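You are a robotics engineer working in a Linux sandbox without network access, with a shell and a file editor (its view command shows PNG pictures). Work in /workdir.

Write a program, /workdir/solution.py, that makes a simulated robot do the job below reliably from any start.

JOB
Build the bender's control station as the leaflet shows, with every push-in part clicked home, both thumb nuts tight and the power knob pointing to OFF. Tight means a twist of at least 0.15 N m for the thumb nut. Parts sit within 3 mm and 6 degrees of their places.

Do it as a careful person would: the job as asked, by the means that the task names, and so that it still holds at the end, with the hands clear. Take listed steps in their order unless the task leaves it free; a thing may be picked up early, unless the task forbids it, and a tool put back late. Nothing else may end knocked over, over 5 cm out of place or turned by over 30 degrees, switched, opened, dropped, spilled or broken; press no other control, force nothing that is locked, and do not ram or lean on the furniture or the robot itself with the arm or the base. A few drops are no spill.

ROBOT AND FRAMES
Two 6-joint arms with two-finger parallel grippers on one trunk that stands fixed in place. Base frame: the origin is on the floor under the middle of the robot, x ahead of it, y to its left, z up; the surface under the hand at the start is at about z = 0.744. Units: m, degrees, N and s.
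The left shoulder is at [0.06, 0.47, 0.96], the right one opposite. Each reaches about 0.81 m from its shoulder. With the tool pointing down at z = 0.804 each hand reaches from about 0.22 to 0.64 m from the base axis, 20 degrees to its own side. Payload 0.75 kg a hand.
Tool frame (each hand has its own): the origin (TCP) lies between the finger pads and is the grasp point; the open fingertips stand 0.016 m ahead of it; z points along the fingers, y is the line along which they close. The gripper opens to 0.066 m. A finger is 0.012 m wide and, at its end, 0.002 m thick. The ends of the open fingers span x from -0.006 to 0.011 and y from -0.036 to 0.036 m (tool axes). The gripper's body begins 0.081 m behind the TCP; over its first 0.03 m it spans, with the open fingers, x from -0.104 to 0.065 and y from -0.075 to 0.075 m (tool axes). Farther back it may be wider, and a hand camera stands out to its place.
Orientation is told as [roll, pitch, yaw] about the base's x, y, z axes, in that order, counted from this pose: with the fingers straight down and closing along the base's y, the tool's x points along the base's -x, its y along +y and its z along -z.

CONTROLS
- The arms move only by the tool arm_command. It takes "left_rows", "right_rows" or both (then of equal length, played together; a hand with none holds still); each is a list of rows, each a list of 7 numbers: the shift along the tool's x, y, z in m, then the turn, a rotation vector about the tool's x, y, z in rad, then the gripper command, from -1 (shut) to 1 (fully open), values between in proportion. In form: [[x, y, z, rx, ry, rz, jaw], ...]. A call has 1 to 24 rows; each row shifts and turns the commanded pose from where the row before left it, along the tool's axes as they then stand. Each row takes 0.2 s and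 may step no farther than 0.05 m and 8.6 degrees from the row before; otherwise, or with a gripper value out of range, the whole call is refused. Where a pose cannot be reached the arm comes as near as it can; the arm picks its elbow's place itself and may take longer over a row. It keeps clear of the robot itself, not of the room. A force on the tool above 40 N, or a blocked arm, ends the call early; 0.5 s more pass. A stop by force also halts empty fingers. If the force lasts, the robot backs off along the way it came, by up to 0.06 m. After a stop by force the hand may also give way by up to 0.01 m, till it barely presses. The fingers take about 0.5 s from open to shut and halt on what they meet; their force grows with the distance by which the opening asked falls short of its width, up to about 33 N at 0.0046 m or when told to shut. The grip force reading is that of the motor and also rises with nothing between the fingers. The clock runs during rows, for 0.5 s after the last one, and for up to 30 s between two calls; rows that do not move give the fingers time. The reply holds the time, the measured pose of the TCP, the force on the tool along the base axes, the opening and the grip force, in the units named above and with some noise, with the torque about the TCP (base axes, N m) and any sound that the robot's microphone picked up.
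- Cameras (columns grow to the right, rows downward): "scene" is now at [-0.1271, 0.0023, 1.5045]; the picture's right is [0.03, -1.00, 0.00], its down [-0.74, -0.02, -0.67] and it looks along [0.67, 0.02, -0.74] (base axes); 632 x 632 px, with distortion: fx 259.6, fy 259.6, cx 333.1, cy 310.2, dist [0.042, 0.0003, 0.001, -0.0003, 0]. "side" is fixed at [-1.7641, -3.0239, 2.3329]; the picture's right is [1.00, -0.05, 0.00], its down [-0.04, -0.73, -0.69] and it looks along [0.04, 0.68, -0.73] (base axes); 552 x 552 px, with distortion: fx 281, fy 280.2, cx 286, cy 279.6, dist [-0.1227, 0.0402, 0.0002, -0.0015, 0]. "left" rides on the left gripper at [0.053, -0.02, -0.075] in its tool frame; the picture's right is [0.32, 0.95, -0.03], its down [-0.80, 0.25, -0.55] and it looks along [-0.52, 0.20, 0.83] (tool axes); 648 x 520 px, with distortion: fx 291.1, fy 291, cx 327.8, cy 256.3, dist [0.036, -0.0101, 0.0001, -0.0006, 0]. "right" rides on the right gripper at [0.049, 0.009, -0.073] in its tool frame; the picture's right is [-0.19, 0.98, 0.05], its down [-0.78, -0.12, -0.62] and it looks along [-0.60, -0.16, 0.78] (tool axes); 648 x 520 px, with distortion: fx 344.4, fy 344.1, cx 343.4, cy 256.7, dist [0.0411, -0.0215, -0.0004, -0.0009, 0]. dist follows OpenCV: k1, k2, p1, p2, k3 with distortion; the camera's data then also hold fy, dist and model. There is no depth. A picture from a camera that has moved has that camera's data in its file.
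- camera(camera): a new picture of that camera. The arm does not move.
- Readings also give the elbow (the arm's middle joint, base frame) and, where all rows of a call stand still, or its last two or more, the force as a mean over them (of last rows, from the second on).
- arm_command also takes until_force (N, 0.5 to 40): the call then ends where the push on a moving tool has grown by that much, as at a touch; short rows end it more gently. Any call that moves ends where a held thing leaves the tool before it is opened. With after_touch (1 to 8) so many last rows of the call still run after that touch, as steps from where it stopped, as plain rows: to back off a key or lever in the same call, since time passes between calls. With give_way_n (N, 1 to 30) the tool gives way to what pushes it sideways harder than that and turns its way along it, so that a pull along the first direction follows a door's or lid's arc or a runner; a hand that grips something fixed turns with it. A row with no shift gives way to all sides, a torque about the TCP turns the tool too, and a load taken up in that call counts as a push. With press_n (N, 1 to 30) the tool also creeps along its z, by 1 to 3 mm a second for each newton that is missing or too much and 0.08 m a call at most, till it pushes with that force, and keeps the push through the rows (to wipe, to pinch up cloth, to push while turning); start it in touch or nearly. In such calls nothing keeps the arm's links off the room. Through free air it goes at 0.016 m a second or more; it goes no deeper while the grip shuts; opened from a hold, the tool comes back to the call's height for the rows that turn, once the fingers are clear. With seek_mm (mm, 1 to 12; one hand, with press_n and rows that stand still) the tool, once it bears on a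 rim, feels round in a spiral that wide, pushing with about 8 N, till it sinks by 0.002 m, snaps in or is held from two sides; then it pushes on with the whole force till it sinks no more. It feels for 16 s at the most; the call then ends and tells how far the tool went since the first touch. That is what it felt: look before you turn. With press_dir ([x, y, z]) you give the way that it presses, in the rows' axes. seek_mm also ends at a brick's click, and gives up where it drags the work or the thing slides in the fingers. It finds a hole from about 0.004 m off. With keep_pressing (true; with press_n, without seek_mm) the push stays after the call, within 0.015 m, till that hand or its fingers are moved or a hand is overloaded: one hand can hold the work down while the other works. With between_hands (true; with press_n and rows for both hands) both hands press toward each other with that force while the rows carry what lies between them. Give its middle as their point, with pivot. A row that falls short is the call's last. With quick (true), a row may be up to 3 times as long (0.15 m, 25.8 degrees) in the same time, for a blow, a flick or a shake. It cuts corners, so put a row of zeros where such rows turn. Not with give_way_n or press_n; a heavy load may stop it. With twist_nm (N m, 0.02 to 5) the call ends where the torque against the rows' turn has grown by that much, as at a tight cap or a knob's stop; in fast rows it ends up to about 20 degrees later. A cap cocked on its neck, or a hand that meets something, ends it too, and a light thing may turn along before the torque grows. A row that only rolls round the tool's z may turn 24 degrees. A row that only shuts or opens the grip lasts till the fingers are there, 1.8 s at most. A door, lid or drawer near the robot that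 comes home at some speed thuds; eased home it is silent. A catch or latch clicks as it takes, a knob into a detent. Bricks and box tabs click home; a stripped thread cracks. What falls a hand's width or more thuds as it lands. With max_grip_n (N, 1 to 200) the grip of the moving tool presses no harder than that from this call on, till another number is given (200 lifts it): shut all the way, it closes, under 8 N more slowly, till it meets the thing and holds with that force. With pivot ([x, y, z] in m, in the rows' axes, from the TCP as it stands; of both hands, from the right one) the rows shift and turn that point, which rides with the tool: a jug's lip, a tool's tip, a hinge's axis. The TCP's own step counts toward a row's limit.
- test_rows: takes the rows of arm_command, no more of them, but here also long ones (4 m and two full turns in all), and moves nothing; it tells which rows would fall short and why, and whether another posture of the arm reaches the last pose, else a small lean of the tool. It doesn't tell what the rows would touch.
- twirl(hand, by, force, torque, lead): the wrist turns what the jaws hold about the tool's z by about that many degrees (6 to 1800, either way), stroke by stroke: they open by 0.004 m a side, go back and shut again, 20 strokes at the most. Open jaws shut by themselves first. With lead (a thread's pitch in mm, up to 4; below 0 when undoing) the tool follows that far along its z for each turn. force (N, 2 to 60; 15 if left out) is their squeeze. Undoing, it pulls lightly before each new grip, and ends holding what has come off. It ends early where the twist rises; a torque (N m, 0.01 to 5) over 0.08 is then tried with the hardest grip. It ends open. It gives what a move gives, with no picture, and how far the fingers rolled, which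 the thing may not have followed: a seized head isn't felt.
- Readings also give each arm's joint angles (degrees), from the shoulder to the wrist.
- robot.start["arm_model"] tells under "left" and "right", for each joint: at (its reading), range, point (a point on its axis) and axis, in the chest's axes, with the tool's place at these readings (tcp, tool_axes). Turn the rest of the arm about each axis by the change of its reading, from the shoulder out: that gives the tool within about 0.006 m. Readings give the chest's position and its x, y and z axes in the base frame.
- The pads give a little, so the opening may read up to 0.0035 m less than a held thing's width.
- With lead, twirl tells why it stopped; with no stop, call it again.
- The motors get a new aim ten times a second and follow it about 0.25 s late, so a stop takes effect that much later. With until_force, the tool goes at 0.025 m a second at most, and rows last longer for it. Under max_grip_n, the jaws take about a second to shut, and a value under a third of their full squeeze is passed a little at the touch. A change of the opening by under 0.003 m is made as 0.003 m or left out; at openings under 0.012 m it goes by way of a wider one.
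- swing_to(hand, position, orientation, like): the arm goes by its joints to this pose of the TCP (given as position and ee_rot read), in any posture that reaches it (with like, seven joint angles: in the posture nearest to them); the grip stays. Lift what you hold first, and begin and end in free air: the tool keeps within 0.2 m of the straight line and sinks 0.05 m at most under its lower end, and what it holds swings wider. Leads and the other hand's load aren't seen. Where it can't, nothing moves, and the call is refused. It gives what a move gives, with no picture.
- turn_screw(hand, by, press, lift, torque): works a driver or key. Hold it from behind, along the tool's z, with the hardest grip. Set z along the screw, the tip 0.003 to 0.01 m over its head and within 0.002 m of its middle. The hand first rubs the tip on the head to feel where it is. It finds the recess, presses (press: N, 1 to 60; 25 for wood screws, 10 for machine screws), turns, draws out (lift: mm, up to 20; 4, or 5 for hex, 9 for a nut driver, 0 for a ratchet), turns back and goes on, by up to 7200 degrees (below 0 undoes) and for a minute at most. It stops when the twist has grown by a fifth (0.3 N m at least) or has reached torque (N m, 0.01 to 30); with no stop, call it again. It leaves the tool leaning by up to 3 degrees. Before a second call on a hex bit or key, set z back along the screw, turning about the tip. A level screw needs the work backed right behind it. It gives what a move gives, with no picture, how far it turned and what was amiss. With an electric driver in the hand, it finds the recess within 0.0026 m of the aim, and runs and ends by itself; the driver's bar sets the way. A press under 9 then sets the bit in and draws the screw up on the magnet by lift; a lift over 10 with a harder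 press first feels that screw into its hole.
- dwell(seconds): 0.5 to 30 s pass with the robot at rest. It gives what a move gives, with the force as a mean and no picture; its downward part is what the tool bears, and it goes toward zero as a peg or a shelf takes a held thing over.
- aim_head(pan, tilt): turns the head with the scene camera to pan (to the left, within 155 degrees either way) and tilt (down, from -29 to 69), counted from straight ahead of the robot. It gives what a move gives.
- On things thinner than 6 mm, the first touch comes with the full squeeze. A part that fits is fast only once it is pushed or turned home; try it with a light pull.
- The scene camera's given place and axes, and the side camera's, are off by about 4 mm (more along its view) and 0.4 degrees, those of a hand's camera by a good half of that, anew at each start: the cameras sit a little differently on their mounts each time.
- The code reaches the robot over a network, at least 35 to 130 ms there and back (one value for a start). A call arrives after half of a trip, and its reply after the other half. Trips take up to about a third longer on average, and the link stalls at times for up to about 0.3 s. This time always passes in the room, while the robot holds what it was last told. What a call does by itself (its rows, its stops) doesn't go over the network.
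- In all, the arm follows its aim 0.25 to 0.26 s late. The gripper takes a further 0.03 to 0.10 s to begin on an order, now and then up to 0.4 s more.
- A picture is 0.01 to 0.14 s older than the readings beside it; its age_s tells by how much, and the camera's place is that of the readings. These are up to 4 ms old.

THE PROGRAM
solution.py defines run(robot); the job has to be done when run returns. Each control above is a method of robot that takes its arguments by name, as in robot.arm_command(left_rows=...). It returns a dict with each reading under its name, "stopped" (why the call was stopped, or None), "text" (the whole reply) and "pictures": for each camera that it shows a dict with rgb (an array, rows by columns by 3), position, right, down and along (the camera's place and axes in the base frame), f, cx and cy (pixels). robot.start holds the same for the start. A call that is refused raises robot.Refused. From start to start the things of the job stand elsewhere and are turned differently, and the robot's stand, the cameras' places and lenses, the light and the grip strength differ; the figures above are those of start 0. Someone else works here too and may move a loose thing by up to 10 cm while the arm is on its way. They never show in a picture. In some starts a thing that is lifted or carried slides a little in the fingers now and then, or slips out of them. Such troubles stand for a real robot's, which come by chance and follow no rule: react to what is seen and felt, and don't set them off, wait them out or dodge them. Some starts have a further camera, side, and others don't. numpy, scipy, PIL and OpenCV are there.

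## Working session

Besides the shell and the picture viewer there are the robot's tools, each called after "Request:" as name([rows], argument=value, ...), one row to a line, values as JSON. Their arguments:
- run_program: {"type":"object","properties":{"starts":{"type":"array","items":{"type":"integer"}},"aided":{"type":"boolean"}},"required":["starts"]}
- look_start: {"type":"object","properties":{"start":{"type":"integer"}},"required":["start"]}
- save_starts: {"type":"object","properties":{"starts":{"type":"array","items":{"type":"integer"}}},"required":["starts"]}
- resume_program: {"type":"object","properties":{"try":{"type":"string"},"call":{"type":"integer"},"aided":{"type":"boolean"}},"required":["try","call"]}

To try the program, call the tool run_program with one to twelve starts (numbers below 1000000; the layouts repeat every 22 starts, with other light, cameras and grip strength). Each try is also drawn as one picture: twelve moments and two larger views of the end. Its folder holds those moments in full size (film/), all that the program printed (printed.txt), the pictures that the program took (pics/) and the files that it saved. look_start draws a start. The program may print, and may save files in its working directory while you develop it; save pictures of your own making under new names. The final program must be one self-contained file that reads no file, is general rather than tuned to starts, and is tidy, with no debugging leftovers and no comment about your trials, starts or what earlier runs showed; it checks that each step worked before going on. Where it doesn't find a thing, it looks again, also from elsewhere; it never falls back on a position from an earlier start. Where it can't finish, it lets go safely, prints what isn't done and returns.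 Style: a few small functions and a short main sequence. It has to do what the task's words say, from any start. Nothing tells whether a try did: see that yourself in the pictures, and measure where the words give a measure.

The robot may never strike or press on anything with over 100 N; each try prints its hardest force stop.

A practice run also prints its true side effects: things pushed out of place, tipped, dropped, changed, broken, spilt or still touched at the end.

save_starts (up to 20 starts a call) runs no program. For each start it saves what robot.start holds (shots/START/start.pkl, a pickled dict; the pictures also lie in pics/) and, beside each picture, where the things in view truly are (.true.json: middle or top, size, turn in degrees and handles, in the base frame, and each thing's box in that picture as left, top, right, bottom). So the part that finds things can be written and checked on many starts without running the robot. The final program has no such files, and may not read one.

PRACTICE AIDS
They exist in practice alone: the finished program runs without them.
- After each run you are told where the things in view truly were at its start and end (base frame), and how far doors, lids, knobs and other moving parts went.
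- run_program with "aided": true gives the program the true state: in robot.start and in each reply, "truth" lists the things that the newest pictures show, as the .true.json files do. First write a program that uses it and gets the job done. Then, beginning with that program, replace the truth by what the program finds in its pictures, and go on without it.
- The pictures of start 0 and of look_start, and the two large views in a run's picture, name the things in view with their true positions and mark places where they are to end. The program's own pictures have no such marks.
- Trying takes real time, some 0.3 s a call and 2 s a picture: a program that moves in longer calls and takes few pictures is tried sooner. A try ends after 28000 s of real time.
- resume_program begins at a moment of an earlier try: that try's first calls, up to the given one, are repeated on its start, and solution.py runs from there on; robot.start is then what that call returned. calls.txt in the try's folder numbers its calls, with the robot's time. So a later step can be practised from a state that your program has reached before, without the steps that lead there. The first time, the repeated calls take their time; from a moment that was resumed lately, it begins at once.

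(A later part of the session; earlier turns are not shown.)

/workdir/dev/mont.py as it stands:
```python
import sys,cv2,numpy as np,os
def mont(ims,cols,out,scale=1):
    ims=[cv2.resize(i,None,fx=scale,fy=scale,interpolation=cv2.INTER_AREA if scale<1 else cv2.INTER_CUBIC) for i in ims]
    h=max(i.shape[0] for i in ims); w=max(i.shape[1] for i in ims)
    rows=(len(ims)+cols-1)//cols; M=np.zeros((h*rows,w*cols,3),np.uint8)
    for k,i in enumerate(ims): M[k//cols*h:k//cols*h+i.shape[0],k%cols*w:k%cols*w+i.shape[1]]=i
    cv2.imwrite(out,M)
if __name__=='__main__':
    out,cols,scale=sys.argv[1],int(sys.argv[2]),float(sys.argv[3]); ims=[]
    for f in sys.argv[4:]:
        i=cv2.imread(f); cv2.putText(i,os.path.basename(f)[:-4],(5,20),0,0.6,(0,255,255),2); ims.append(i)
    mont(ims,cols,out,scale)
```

View /workdir/runs/031_start44/film.png

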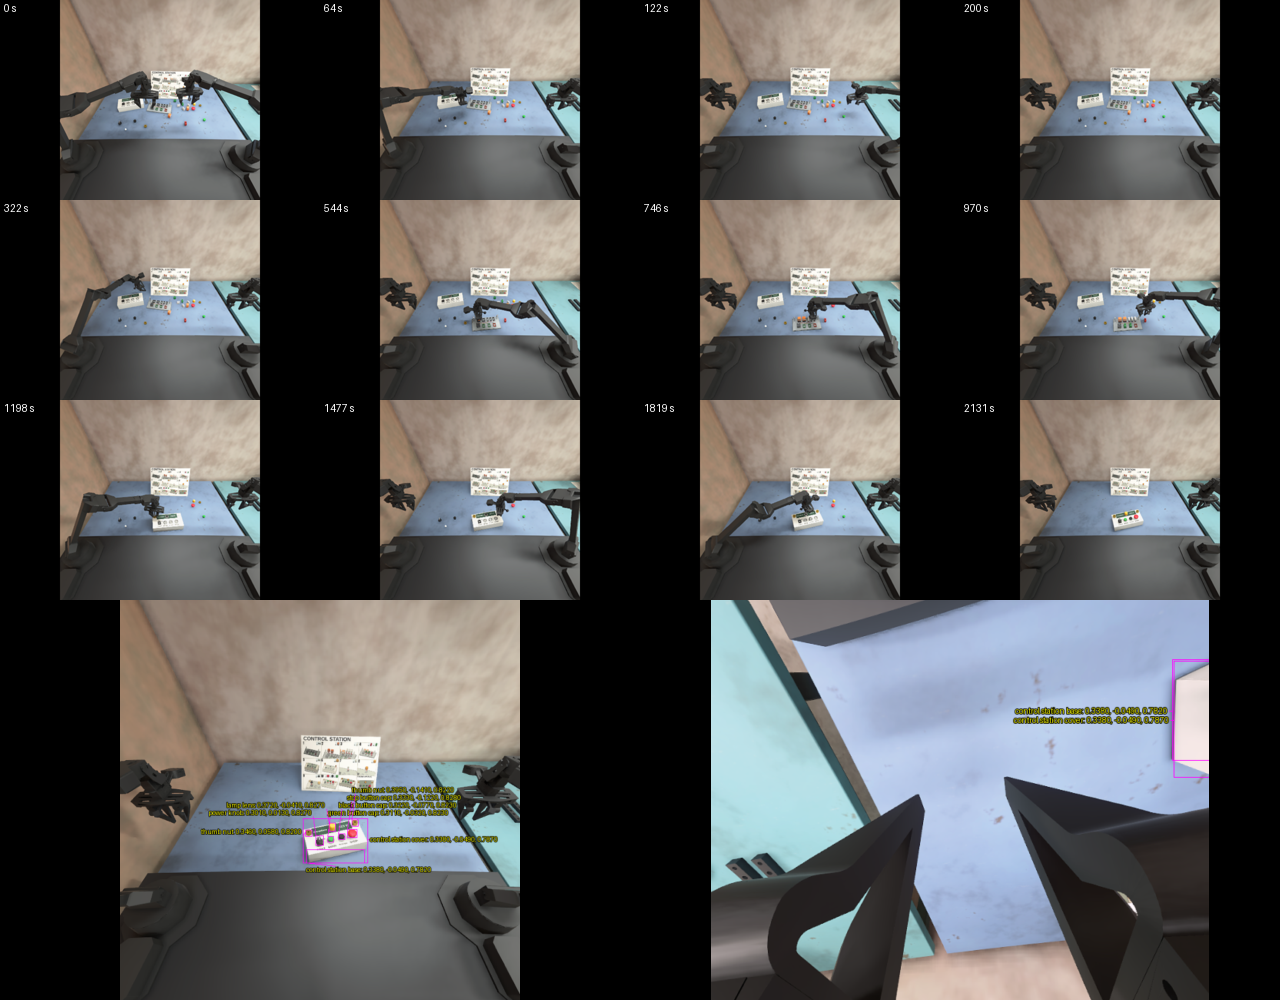

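```bash
cd /workdir/runs/031_start44; grep -v "measure\|cand " dbg.txt | awk -F'[][]' '$2>735' | cut -c1-150
```

```text
[739]  grip [ 0.14 -0.36 -0.8   0.02 -0.38 -0.09] [1.5 0.1 1.4]
[740]  gripped 23.7 of 24.4 [ 1.04 -0.07  0.03 -0.   -0.09 -0.09]
[742]  held thumb nut 0.73 [ 0.62 -0.25  0.58  0.08 -0.6  -0.04] 23.7
[747]  held thumb nut 0.71 [-0.02 -0.06  0.    0.2  -0.19 -0.02] 23.7
[747]  check cover 0.82 [-0.   -0.01  0.39 -0.13 -0.05 -0.79]
[750]   land 0 [-0.07 -0.22  3.91] -> [-0.48  0.05 -2.41  0.13  0.1   0.04] [-1.2 -1.6  8.6]
[751]   thread [ 0.58  0.03  6.59 -0.04 -0.1   0.04] [ 0.4 -0.3  6.9] -0.03
[752]   thread [  0.64   0.44   6.45  -0.04  -0.24 -44.16] [-2.1 -1.   1. ] 0.02
[753]   thread [  0.87   0.75   6.31   0.28   0.03 -89.1 ] [-1.9 -1.4  3.6] 0.04
[754]   thread [   1.27    0.78    6.17    0.28    0.29 -134.11] [0.3 0.1 2.2] 0.03
[755]   thread [   1.55    0.48    5.92    0.72    0.54 -179.38] [-1.1  0.   7.3] 0.03
[756]   thread [  1.53   0.2    5.63  -0.64  -1.16 135.85] [ 0.6 -1.8 11.4] -0.01
[757]   thread [ 1.33 -0.11  5.36 -0.34 -1.29 90.82] [-0.2 -2.2 10.5] 0.01
[758]   pull 0.8260272000351279 [ 0.5  2.3 -9.3]
[764]   stroke [ 0.87  0.05 23.73] [ 3.31 -1.36 22.94] 149 0.01 [-2.1  2.5 -1.5] 23.7
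[769]   stroke [-0.31  3.48 22.07] [ 2.98 -1.86 22.46] 149 0.03 [0.8 2.1 0.2] 22.3
[774]   stroke [-1.59  3.87 22.48] [ 7.19 -6.87 22.85] 87 0.02 [0.1 1.5 1.8] 0.0
[779]   wrench -59.1 0.03 [-1.   0.6 -2.5] 0.0
[780]   wrench -56.9 0.0 [-1.  -1.3 -2.5] 0.0
[781]   wrench -54.5 0.0 [ 1.5  1.3 -1.7] 0.0
[782]   wrench -52.6 0.03 [ 2.2  0.7 -1.9] 0.0
[783]   wrench -50.7 -0.03 [ 2.5  0.9 -1.5] 0.0
[784]   wrench -48.7 0.0 [ 0.9  0.9 -1.7] 0.0
[785]   wrench -47.1 0.04 [-1.9 -1.4 -3.3] 0.0
[786]   wrench -44.6 -0.03 [ 1.8  0.5 -1.7] 0.0
[787]   wrench -42.3 -0.02 [-1.  -1.7 -2.4] 0.0
[788]   wrench -40.6 -0.01 [ 4.1  2.8 -1.5] 0.0
[789]   wrench -38.7 0.0 [-1.1  0.  -2.6] 0.0
[790]   wrench -37.0 -0.03 [ 3.   3.6 -1.9] 0.0
[791]   wrench -34.8 -0.02 [ 1.7  2.6 -1.2] 0.0
[792]   wrench -32.8 0.03 [-0.5 -0.4 -2. ] 0.0
[793]   wrench -30.8 -0.01 [ 0.   0.  -1.7] 0.0
[794]   wrench -28.9 0.06 [ 0.7  1.1 -2.5] 0.0
[795]   wrench -26.7 0.02 [-0.2  0.8 -1.9] 0.0
[796]   wrench -24.7 0.0 [ 0.9  1.1 -2.4] 0.0
[797]   wrench -22.5 -0.03 [-0.9 -0.9 -3.3] 0.0
[802]   stroke [-3.4   0.51 29.94] [-3.95  1.25 29.85] 149 -0.03 [-2.6 -1.4  0.6] 0.0
[807]   stroke [-4.15 -0.75 27.04] [-3.28 -1.21 26.32] 149 -0.03 [0.5 1.4 0.5] 0.0
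[812]   stroke [-1.46 -0.84 24.2 ] [-1.48 -1.25 23.7 ] 149 0.01 [0.7 1.  1.5] 0.0
[817]   stroke [-0.66 -1.03 20.89] [-0.33 -0.56 20.69] 149 -0.03 [-0.7 -2.2  1.4] 0.0
[822]   stroke [ 0.29 -0.32 18.28] [ 1.21  0.04 17.45] 149 0.02 [ 0.3 -0.5  0.7] 0.0
[827]   stroke [ 1.24  0.84 17.85] [ 0.89 -0.16 17.77] 149 0.05 [-0.2 -0.1  1.8] 0.0
[832]   stroke [ 0.72  0.47 18.16] [-0.19  0.   18.19] 149 0.02 [1.5 1.6 1.9] 0.0
[837]   stroke [-0.42 -0.49 18.5 ] [-0.63 -0.78 18.31] 149 -0.01 [-0.5 -0.1  0.5] 0.0
[842]   stroke [ 1.22  0.14 18.06] [ 1.35  0.82 18.26] 149 -0.01 [1.2 1.5 1.6] 0.0
[847]   stroke [ 0.15  0.6  18.17] [ 0.62  0.16 17.97] 148 0.0 [0.2 0.7 0.9] 0.0
[852]   stroke [-0.11 -0.29 18.79] [ 0.59 -0.24 18.78] 148 0.02 [-0.2 -0.7  1. ] 0.0
[857]   stroke [ 0.2  -0.11 19.38] [ 0.53  0.38 19.38] 149 -0.04 [-1.  -1.1  0.3] 0.0
[862]   stroke [-0.43 -0.56 20.19] [-0.08 -1.47 20.38] 149 0.0 [-0.4 -0.8 -0.8] 0.0
[867]   stroke [-0.77 -1.21 21.79] [-0.26 -0.95 21.79] 150 0.04 [-1.  -1.2 -0.4] 0.0
[872]   stroke [-0.83 -0.51 21.99] [-1.18  0.3  21.3 ] 150 0.0 [-0.4 -0.9 -0.5] 0.0
[877]   stroke [-1.47 -1.3  21.62] [-1.38 -1.49 21.51] 149 -0.02 [-0.6 -0.1  0.1] 0.0
[882]   stroke [-2.91 -2.12 22.05] [-1.82 -2.27 22.03] 149 -0.02 [1.3 0.1 2.1] 0.0
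[885] ===== fit pilot bulb (0, 34, 60) cpu 106
[886] LIFT pilot bulb [291. 301. 757.] left lean 7 [ 41.  16. 136. -15.  29. 100.]
[891]  check pilot bulb 0.68 [-0.25 -1.7   0.48 -0.02  0.03  1.91]
[896]  grip [ 0.57 -0.47  0.18  0.22  0.08 -0.03] [ 1.8 -1.4  2.3]
[897]  gripped 11.3 of 12.8 [ 0.67 -0.4   0.37  0.22  0.08 -0.03]
[899]  held pilot bulb 0.63 [-0.04 -0.43  0.62 -0.38 -0.58  0.14] 11.3
[904]  held pilot bulb 0.73 [-0.72  0.08  0.35 -0.05 -2.11  0.  ] 11.3
[904]  check cover 0.23 [21.67 10.47 11.69  0.07  0.    6.6 ]
[904] TROUBLE the cover is not where it was
[904] ===== fit pilot bulb (0, 34, 60) cpu 108
[905]  held pilot bulb 0.73 [-0.12  0.06  0.1  -0.08 -0.21 -0.  ] 11.3
[909]  held pilot bulb 0.72 [ 0.47 -0.08 -0.61 -0.14  0.8   0.03] 11.3
[913]  put [-0.02  1.    0.71  0.08 -0.19 -0.05] [-2.3  3.7  5.7]
[917]  check pilot bulb 0.68 [-1.42  1.7   0.66 -0.04  0.01  0.07]
[932] LIFT pilot bulb [459.  72. 758.] left lean 7 [47. 55. 58. -7. 66. 81.]
[936]  check pilot bulb 0.69 [-0.47 -0.07  0.58 -0.01  0.02  0.47]
[944]  grip [ 0.71  1.62  2.21 -0.25  0.18 -0.17] [-5.6  7.1  1.8]
[945]  gripped 11.3 of 12.7 [ 0.5   0.21  2.26  0.15  0.17 -0.17]
[947]  held pilot bulb 0.65 [-0.71 -0.4   0.87 -0.12 -1.73  0.05] 11.3
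[952]  held pilot bulb 0.67 [-0.19  0.   -0.65 -0.05 -1.69  0.03] 11.3
[952]  check cover 0.75 [ 0.61  0.03 -0.19  0.05 -0.07  0.05]
[957]   land 3 [ 0.22 -0.52  2.42] -> [-0.31 -0.94  2.09 -0.24  0.12 -0.04] [ 2.3 -2.4 14.5]
[963]   land 4 [-0.64 -0.85  8.58] -> [ 0.48 -2.18  2.83 -0.88 -0.37 -0.06] [ 2.5 -4.9  4.5]
[969]   land 4 [ 0.46 -0.45  6.1 ] -> [ 0.68 -0.09  2.29 -0.26 -0.24  0.17] [ 2.2 -1.9 15.5]
[972]   land 1 [ 0.02 -0.71  3.01] -> [-0.84  0.45 -4.08  0.12  0.1   0.06] [-2.8  3.4  3.9]
[973]    >> heard: snap
[973]   press 4 [-0.04  0.51  1.5 ] [-8.65 12.44 18.47]
[976] ===== fit lamp lens (0, 34, 62.2) cpu 113
[977] LIFT lamp lens [ 586. -343.  758.] right lean 0 [13. 52. 63.  2. 66. 16.]
[981]  check lamp lens 0.86 [ 0.13  0.4   0.44 -0.07 -0.09 -1.  ]
[986]  grip [ 0.81  0.57 -0.02 -0.17 -0.17  0.16] [1.6 0.3 1.5]
[987]  gripped 24.8 of 26.5 [ 1.21  0.37  0.98 -0.08 -0.06  0.16]
[989]  held lamp lens 0.89 [ 0.09 -0.42  2.12  0.24  1.16  0.05] 24.8
[994]  held lamp lens 0.81 [ 0.13  0.02 -0.43 -0.07 -0.32  0.07] 24.8
[994]  check cover 0.81 [-0.15  0.14  0.19 -0.02 -0.09 -0.08]
[997]   land 1 [ 0.62 -0.33  2.74] -> [ 1.04  0.3  -3.94 -0.16 -0.2  -0.16] [1.5 2.  3.1]
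[998]   press 4 [1.1  0.42 0.85] [-4.33 -4.57  5.9 ]
[999]   press 8 [1.13 0.3  0.76] [-2.09 -2.15 11.15]
[1000]   press 12 [1.1  0.06 0.65] [-3.35 -4.04 15.43]
[1001]   press 16 [1.2  0.06 0.55] [-2.47 -2.97 18.82]
[1002]    >> heard: snap
[1002]   press 20 [ 0.79  0.27 -0.35] [ 0.44  3.57 20.43]
[1005] ===== fit power knob (-67.5, -22, 59.3) cpu 115
[1006] LIFT power knob [351. 366. 761.] left lean 0 [ 20.  17. 130.   1.  33.  31.]
[1011]  check power knob 0.69 [-0.22  0.4  -1.51 -0.29 -0.04 -1.19]
[1017]  grip [ 0.01  1.39  0.32 -0.31  0.04 -0.27] [ 0.4 -0.4  2.1]
[1018]  gripped 11.0 of 12.0 [ 0.35  1.15  0.52 -0.31  0.04 -0.27]
[1020]  held power knob 0.74 [ 0.5  -0.38  0.52  0.56  2.37 -0.33] 11.0
[1024]  held power knob 0.73 [ 0.31 -0.19 -0.01  0.39  0.81 -0.15] 11.0
[1024]  check cover 0.78 [-0.35  0.11 -0.56  0.02  0.13  0.08]
[1030]   land 4 [-0.58  0.95  1.07] -> [-1.09  1.61 -1.12  0.46  0.21 -0.15] [-1.8  5.8  7.1]
[1035]   land 3 [-0.15 -0.34  2.27] -> [-0.51 -0.43 -5.14 -0.12  0.05  0.21] [ 1.3 -3.1  1.4]
[1036]   press 4 [ 0.34 -0.87  1.6 ] [-2.65  3.99  2.69]
[1037]   press 8 [ 0.3  -0.85 -0.1 ] [-6.57 10.24 12.62]
[1038]   press 12 [ 0.29 -0.94 -0.41] [-4.13  6.05 17.33]
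[1039]    >> heard: snap
[1039]   press 16 [ 0.21 -0.6  -1.11] [-6.1  10.82 21.55]
[1042] ===== fit green button cap (-22.5, -22, 59.3) cpu 116
[1043] LIFT green button cap [ 387. -387.  757.] right lean 0 [ 13.  22. 122.   2.  37.  18.]
[1047]  check green button cap 0.81 [ 2.81  1.09 -1.22  0.03  0.02 -0.38]
[1052]  grip [-0.08  1.3  -0.15 -0.1   0.02  0.12] [1.7 1.2 1.6]
[1053]  gripped 21.9 of 23.4 [-0.57  1.33 -0.06 -0.18 -0.18  0.11]
[1055]  held green button cap 0.71 [ 0.3  -0.16  0.24 -0.04  1.14 -0.01] 21.9
[1060]  held green button cap 0.80 [-0.17  0.01 -0.05 -0.2  -0.49  0.  ] 21.9
[1060]  check cover 0.82 [-0.07 -0.35  0.66 -0.09 -0.08 -0.03]
[1066]   land 4 [0.2  1.1  3.36] -> [-0.05 -0.51 -2.66  0.04  0.03  0.06] [ 0.5 -0.6  4.3]
[1067]   press 4 [ 0.24 -0.35  8.68] [-0.81 -0.04  4.4 ]
[1068]   press 8 [ 0.54 -0.21  2.8 ] [1.94 5.78 2.99]
[1069]   press 12 [ 0.72 -0.34  1.  ] [ 1.56  4.71 12.74]
[1070]    >> heard: snap
[1070]   press 16 [ 1.07 -0.09 -0.18] [ 1.99  5.78 20.02]
[1073] ===== fit black button cap (22.5, -22, 59.3) cpu 118
[1074] LIFT black button cap [373. 240. 757.] left lean 7 [ 34.  31. 105.   6.  50.  30.]
[1079]  check black button cap 0.73 [ 0.25 -0.13 -0.71  0.02  0.   -1.91]
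[1084]  grip [ 0.16 -0.72 -0.45  0.07 -0.17  0.19] [ 0.8 -0.7  1.6]
[1085]  gripped 22.1 of 23.4 [ 0.3  -0.73 -0.03 -0.03 -0.17  0.19]
[1087]  held black button cap 0.79 [-0.42 -0.11  2.24  0.13  1.24  0.04] 22.1
[1093]  held black button cap 0.68 [-0.42 -0.16 -0.88 -0.04 -1.76 -0.01] 21.9
[1093]  check cover 0.79 [ 0.02 -0.44 -0.25 -0.01 -0.01  0.13]
[1095]   land 0 [ 0.43 -0.46  2.19] -> [ 0.02  0.13 -4.51 -0.06 -0.13  0.28] [ 0.8 -2.2  1.8]
[1096]   press 4 [0.62 0.69 2.31] [-4.78  9.04 -0.1 ]
[1097]   press 8 [0.56 0.6  0.1 ] [-5.24  9.28  7.07]
[1098]   press 12 [ 0.53  0.17 -0.2 ] [-6.12 10.5  14.98]
[1099]    >> heard: snap
[1099]   press 16 [ 0.5   0.52 -1.01] [-3.9   5.56 21.15]
[1102] ===== fit stop button cap (67.5, -22, 59.3) cpu 120
[1103] LIFT stop button cap [ 517. -317.  762.] right lean 0 [17. 41. 84.  2. 56. 20.]
[1108]  check stop button cap 0.94 [ 0.55  0.81 -0.97  0.01  0.01  0.62]
[1116]  grip [-0.57 -0.53 -0.73 -0.12 -0.08  0.14] [-2.1  0.   1.4]
[1117]  gripped 34.3 of 35.6 [-0.56 -0.82 -0.35  0.07 -0.07  0.14]
[1119]  held stop button cap 0.90 [ 0.31 -0.22  0.07 -0.09  0.54  0.03] 34.3
[1124]  held stop button cap 0.95 [ 0.09 -0.04 -0.19 -0.03 -0.1  -0.04] 34.3
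[1124]  check cover 0.83 [ 0.24  0.19  0.1   0.03 -0.18  0.14]
[1128]   land 2 [0.25 0.06 1.91] -> [ 0.04  0.59 -4.36 -0.2  -0.08  0.3 ] [2.  0.2 0.8]
[1129]   press 4 [-0.19  0.01  4.45] [-0.19  0.    1.29]
[1130]   press 8 [-0.32  0.12  0.91] [1.92 2.83 4.93]
[1131]   press 12 [-0.17  0.07  0.51] [ 1.21  1.99 13.07]
[1132]   press 16 [-0.03  0.01  0.41] [ 0.61  1.61 18.03]
[1133]    >> heard: snap
[1133]   press 20 [ 0.17  0.22 -0.49] [ 0.14  1.85 20.29]
```

```bash
cd /workdir/runs/031_start44; grep -v "measure\|cand " dbg.txt | awk -F'[][]' '$2>=195 && $2<=315' | cut -c1-150; cat ../../dev/env.py
```

```text
[196]  put [-2.12 -1.87 -3.12 -0.42  0.55  0.02] [-2.3 -2.   1.3]
[200]  check relay 0.85 [-3.73 -1.99 -1.06 -0.04 -0.11  0.12]
[200] ===== fit relay (-60, 31, 10) cpu 77
[202] DRAG [310.   -40.   745.98   0.     0.   -90.  ] [] left [-68.85 -23.2   37.29  11.77 -11.77  89.44]
[206]  check base 0.67 [-0.41  0.67  0.02  0.05 -0.02  0.02]
[211]  grip [ 0.04 -0.01  0.98 -0.14  0.06 -0.11] [-6.4  4.1  0.9]
[212]  gripped 31.5 of 29.8 [-0.24 -0.06  1.16 -0.11  0.07 -0.01]
[213]   drag [11.65  9.03 -2.73  0.07 -0.11  0.99] [ 8.2 -3.2 -2.9] 31.5
[214]   drag [ 7.84  6.87 -5.88  0.15  0.17  1.09] [ 5.9 -3.2 -5.9] 31.7
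[215]   drag [ 6.05  5.76 -7.46  0.3   0.57  1.14] [ 3.7 -2.6 -6.1] 32.0
[216]   drag [ 5.28  7.1  -8.49  0.6   0.38  1.34] [ 3.2 -2.8 -6.1] 32.4
[220] ===== fit relay (-60, 31, 10) cpu 81
[235] LIFT relay [ 446. -207.  767.] right lean 0 [33. 37. 89.  1. 54. 38.]
[238]  check relay 0.85 [ 0.12 -0.09 -0.55 -0.02 -0.09  0.1 ]
[243]  grip [ 0.33 -0.33  0.06  0.04  0.04  0.09] [ 0.9 -0.4  1.6]
[244]  gripped 21.4 of 22.1 [ 0.63 -0.32  0.95  0.04  0.04 -0.21]
[246]  held relay 0.91 [ 0.23 -0.22  1.94 -0.04  2.42 -0.13] 21.4
[250]  held relay 0.82 [ 0.06 -0.01 -0.    0.19  0.08  0.2 ] 21.4
[250]  check base 0.77 [ 0.47  0.68  0.35 -0.04 -0.    0.  ]
[256]   land 4 [-0.73  0.05  3.02] -> [ 0.41  0.2  -2.57 -0.23 -0.06  0.13] [-0.7 -0.8  3.4]
[257]   press 4 [0.3  0.12 3.99] [-0.23 -0.08  5.65]
[258]   press 8 [0.13 0.22 2.78] [ 0.44  0.96 11.56]
[259]   press 12 [0.12 0.13 1.68] [ 1.23  2.9  15.6 ]
[260]   press 16 [0.28 0.05 0.79] [-0.5  -0.17 19.64]
[261]    >> heard: snap
[261]   press 20 [ 0.3  -0.04 -2.62] [ 4.68  9.47 20.89]
[264] ===== fit relay (-18, 31, 10) cpu 87
[266] LIFT relay [ 513. -257.  768.] right lean 0 [24. 42. 79.  2. 60. 29.]
[269]  check relay 0.88 [-0.59  0.38 -0.68 -0.05 -0.15 -3.3 ]
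[274]  grip [-0.01  1.   -0.43  0.08 -0.03 -0.04] [2.5 0.  1.8]
[275]  gripped 21.4 of 22.1 [ 0.1   0.91  0.36 -0.01 -0.14 -0.05]
[277]  held relay 0.84 [-0.15 -0.21  2.16 -0.57  2.1  -0.07] 21.4
[281]  held relay 0.71 [ 0.24  0.33 -0.57 -0.18  0.1   0.24] 21.4
[281]  check base 0.80 [-0.14 -0.29 -0.29 -0.03 -0.12  0.02]
[284]   land 1 [-0.56 -0.03  1.22] -> [-0.    0.21 -2.27 -0.07 -0.06  0.28] [-0.7 -1.9  4.3]
[285]   press 4 [0.07 0.33 4.99] [-2.39 -1.61  5.01]
[286]   press 8 [-0.03  0.01  4.39] [-0.1   0.91  9.77]
[290]   land 2 [0.15 0.55 2.91] -> [ 0.29  0.78 -1.79  0.13  0.05 -0.02] [-0.4  0.3  6.1]
[293]   land 1 [ 0.08 -0.25  2.93] -> [-0.19 -0.24 -1.97  0.04 -0.15 -0.12] [0.9 2.4 9.8]
[295]   land 0 [-0.52 -0.43  2.82] -> [-0.16 -0.11 -1.78  0.23 -0.05 -0.12] [1.3 0.9 9. ]
[300]   land 3 [ 0.79 -0.04  2.82] -> [ 0.76 -0.3  -1.88  0.13 -0.05 -0.12] [ 1.5  2.2 12.4]
[304]   land 2 [ 0.58 -0.25  2.02] -> [ 1.03  0.07 -1.87  0.02 -0.16  0.17] [0.5 0.  8.8]
[306]   land 0 [-0.02  0.22  3.74] -> [ 0.1   0.44 -1.86  0.13 -0.15  0.28] [1.2 0.6 9.8]
[308]   land 0 [-0.58  0.48  2.31] -> [-0.64  0.21 -2.28  0.13 -0.05 -0.01] [0.2 0.7 4.3]
[309]   press 4 [-1.   -0.63  3.18] [ 3.65  6.14 11.32]
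[310]   press 8 [-0.97 -0.84  2.4 ] [ 1.52  3.66 16.69]
[311]   press 12 [-1.01 -0.97  2.  ] [ 1.47  4.91 17.96]
[312]    >> heard: snap
[312]   press 16 [-0.99 -1.16 -1.08] [ 4.08  7.63 17.79]
[315] ===== fit fuse carrier (19, 31, 10) cpu 88
import glob,sys
sys.path.insert(0,'/workdir/dev')
for f in sorted(glob.glob('/workdir/src/p?_*.py'))+['/workdir/src/dbg.py']: exec(compile(open(f).read(),f,'exec'))
from mont import mont
def load(run):
    D=pickle.load(open(f'/workdir/runs/{run}/D.pkl','rb')); arms=[]
    for s in D['arms']:
        a=Arm.__new__(Arm); a.__dict__.update(s); arms.append(a)
    cal=Calibration(arms); cal.__dict__.update(D['cal']); cal.sightings=dict(zip(arms,D['sight']))
    b=Bench.__new__(Bench); b.arms=arms; b.cal=cal
    b.leaflet,b.cover,b.base=[Thing(k,*x) for k,x in zip((LEAFLET_KIND,COVER_KIND,BASE_KIND),D['big'])]
    views=[]
    for tag,d,tr in D['data']:
        v=fat(d); v.tag=tag; v.truth=tr
        if tag!='scene':
            v.arm=a=arms[v.side=='right']; v.camera0=v.camera; v.tool=true_tool(a.side,a.errors,v.q); v.camera=v.tool@nudge(a.errors[12:])@a.mount
        views.append(v)
    return b,views,D['tr']
KIND={k.name:k for k in PARTS}; KIND['plug-in relay']=KIND['relay']
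RUNS=[f'029_start{s}' for s in (45,48,50,51,56,57,58)]
def true_things(b,V):
    tr=[]
    for v in V: tr+=[t for t in v.truth if 'centre' in t and all(t['centre']!=u['centre'] for u in tr)]
    M=b.base.pose@inv([true_pose(t) for t in tr if 'station base' in t['name']][0])
    return [Thing(KIND[t['name']],M@true_pose(t)@shift(y=-KIND[t['name']].shape.middle[1]),b.cal.scale) for t in tr if 'station' not in t['name']]
```

```bash
cd /workdir/runs/031_start44; grep ">>" dbg.txt | grep -v snap | cut -c1-220; grep -n -i "stop" calls.txt | head; sed -n '1p;775p;800,802p' calls.txt | cut -c1-300; ls | grep -v "^c[0-9]\|^d[0-9]"
```

```text
[710]    >> stopped in row 8 (left hand): the torque grew by the amount asked; the commanded pose is now the measured one
[774]    >> stopped in row 16 (right hand): the held thing left the tool; the commanded pose is now the measured one
[858]    >> stopped in row 1 (right hand): the force on the tool passed its limit at 40 N (the readings are from after the stop); the commanded pose is now the measured one
1 3.8 s arm_command
775 1458.4 s arm_command
800 1480.5 s arm_command
801 1483.2 s arm_command
802 1487.8 s arm_command
calls.txt
dbg.txt
film
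film.png
pics
printed.txt
search174.pkl
solution.py
```

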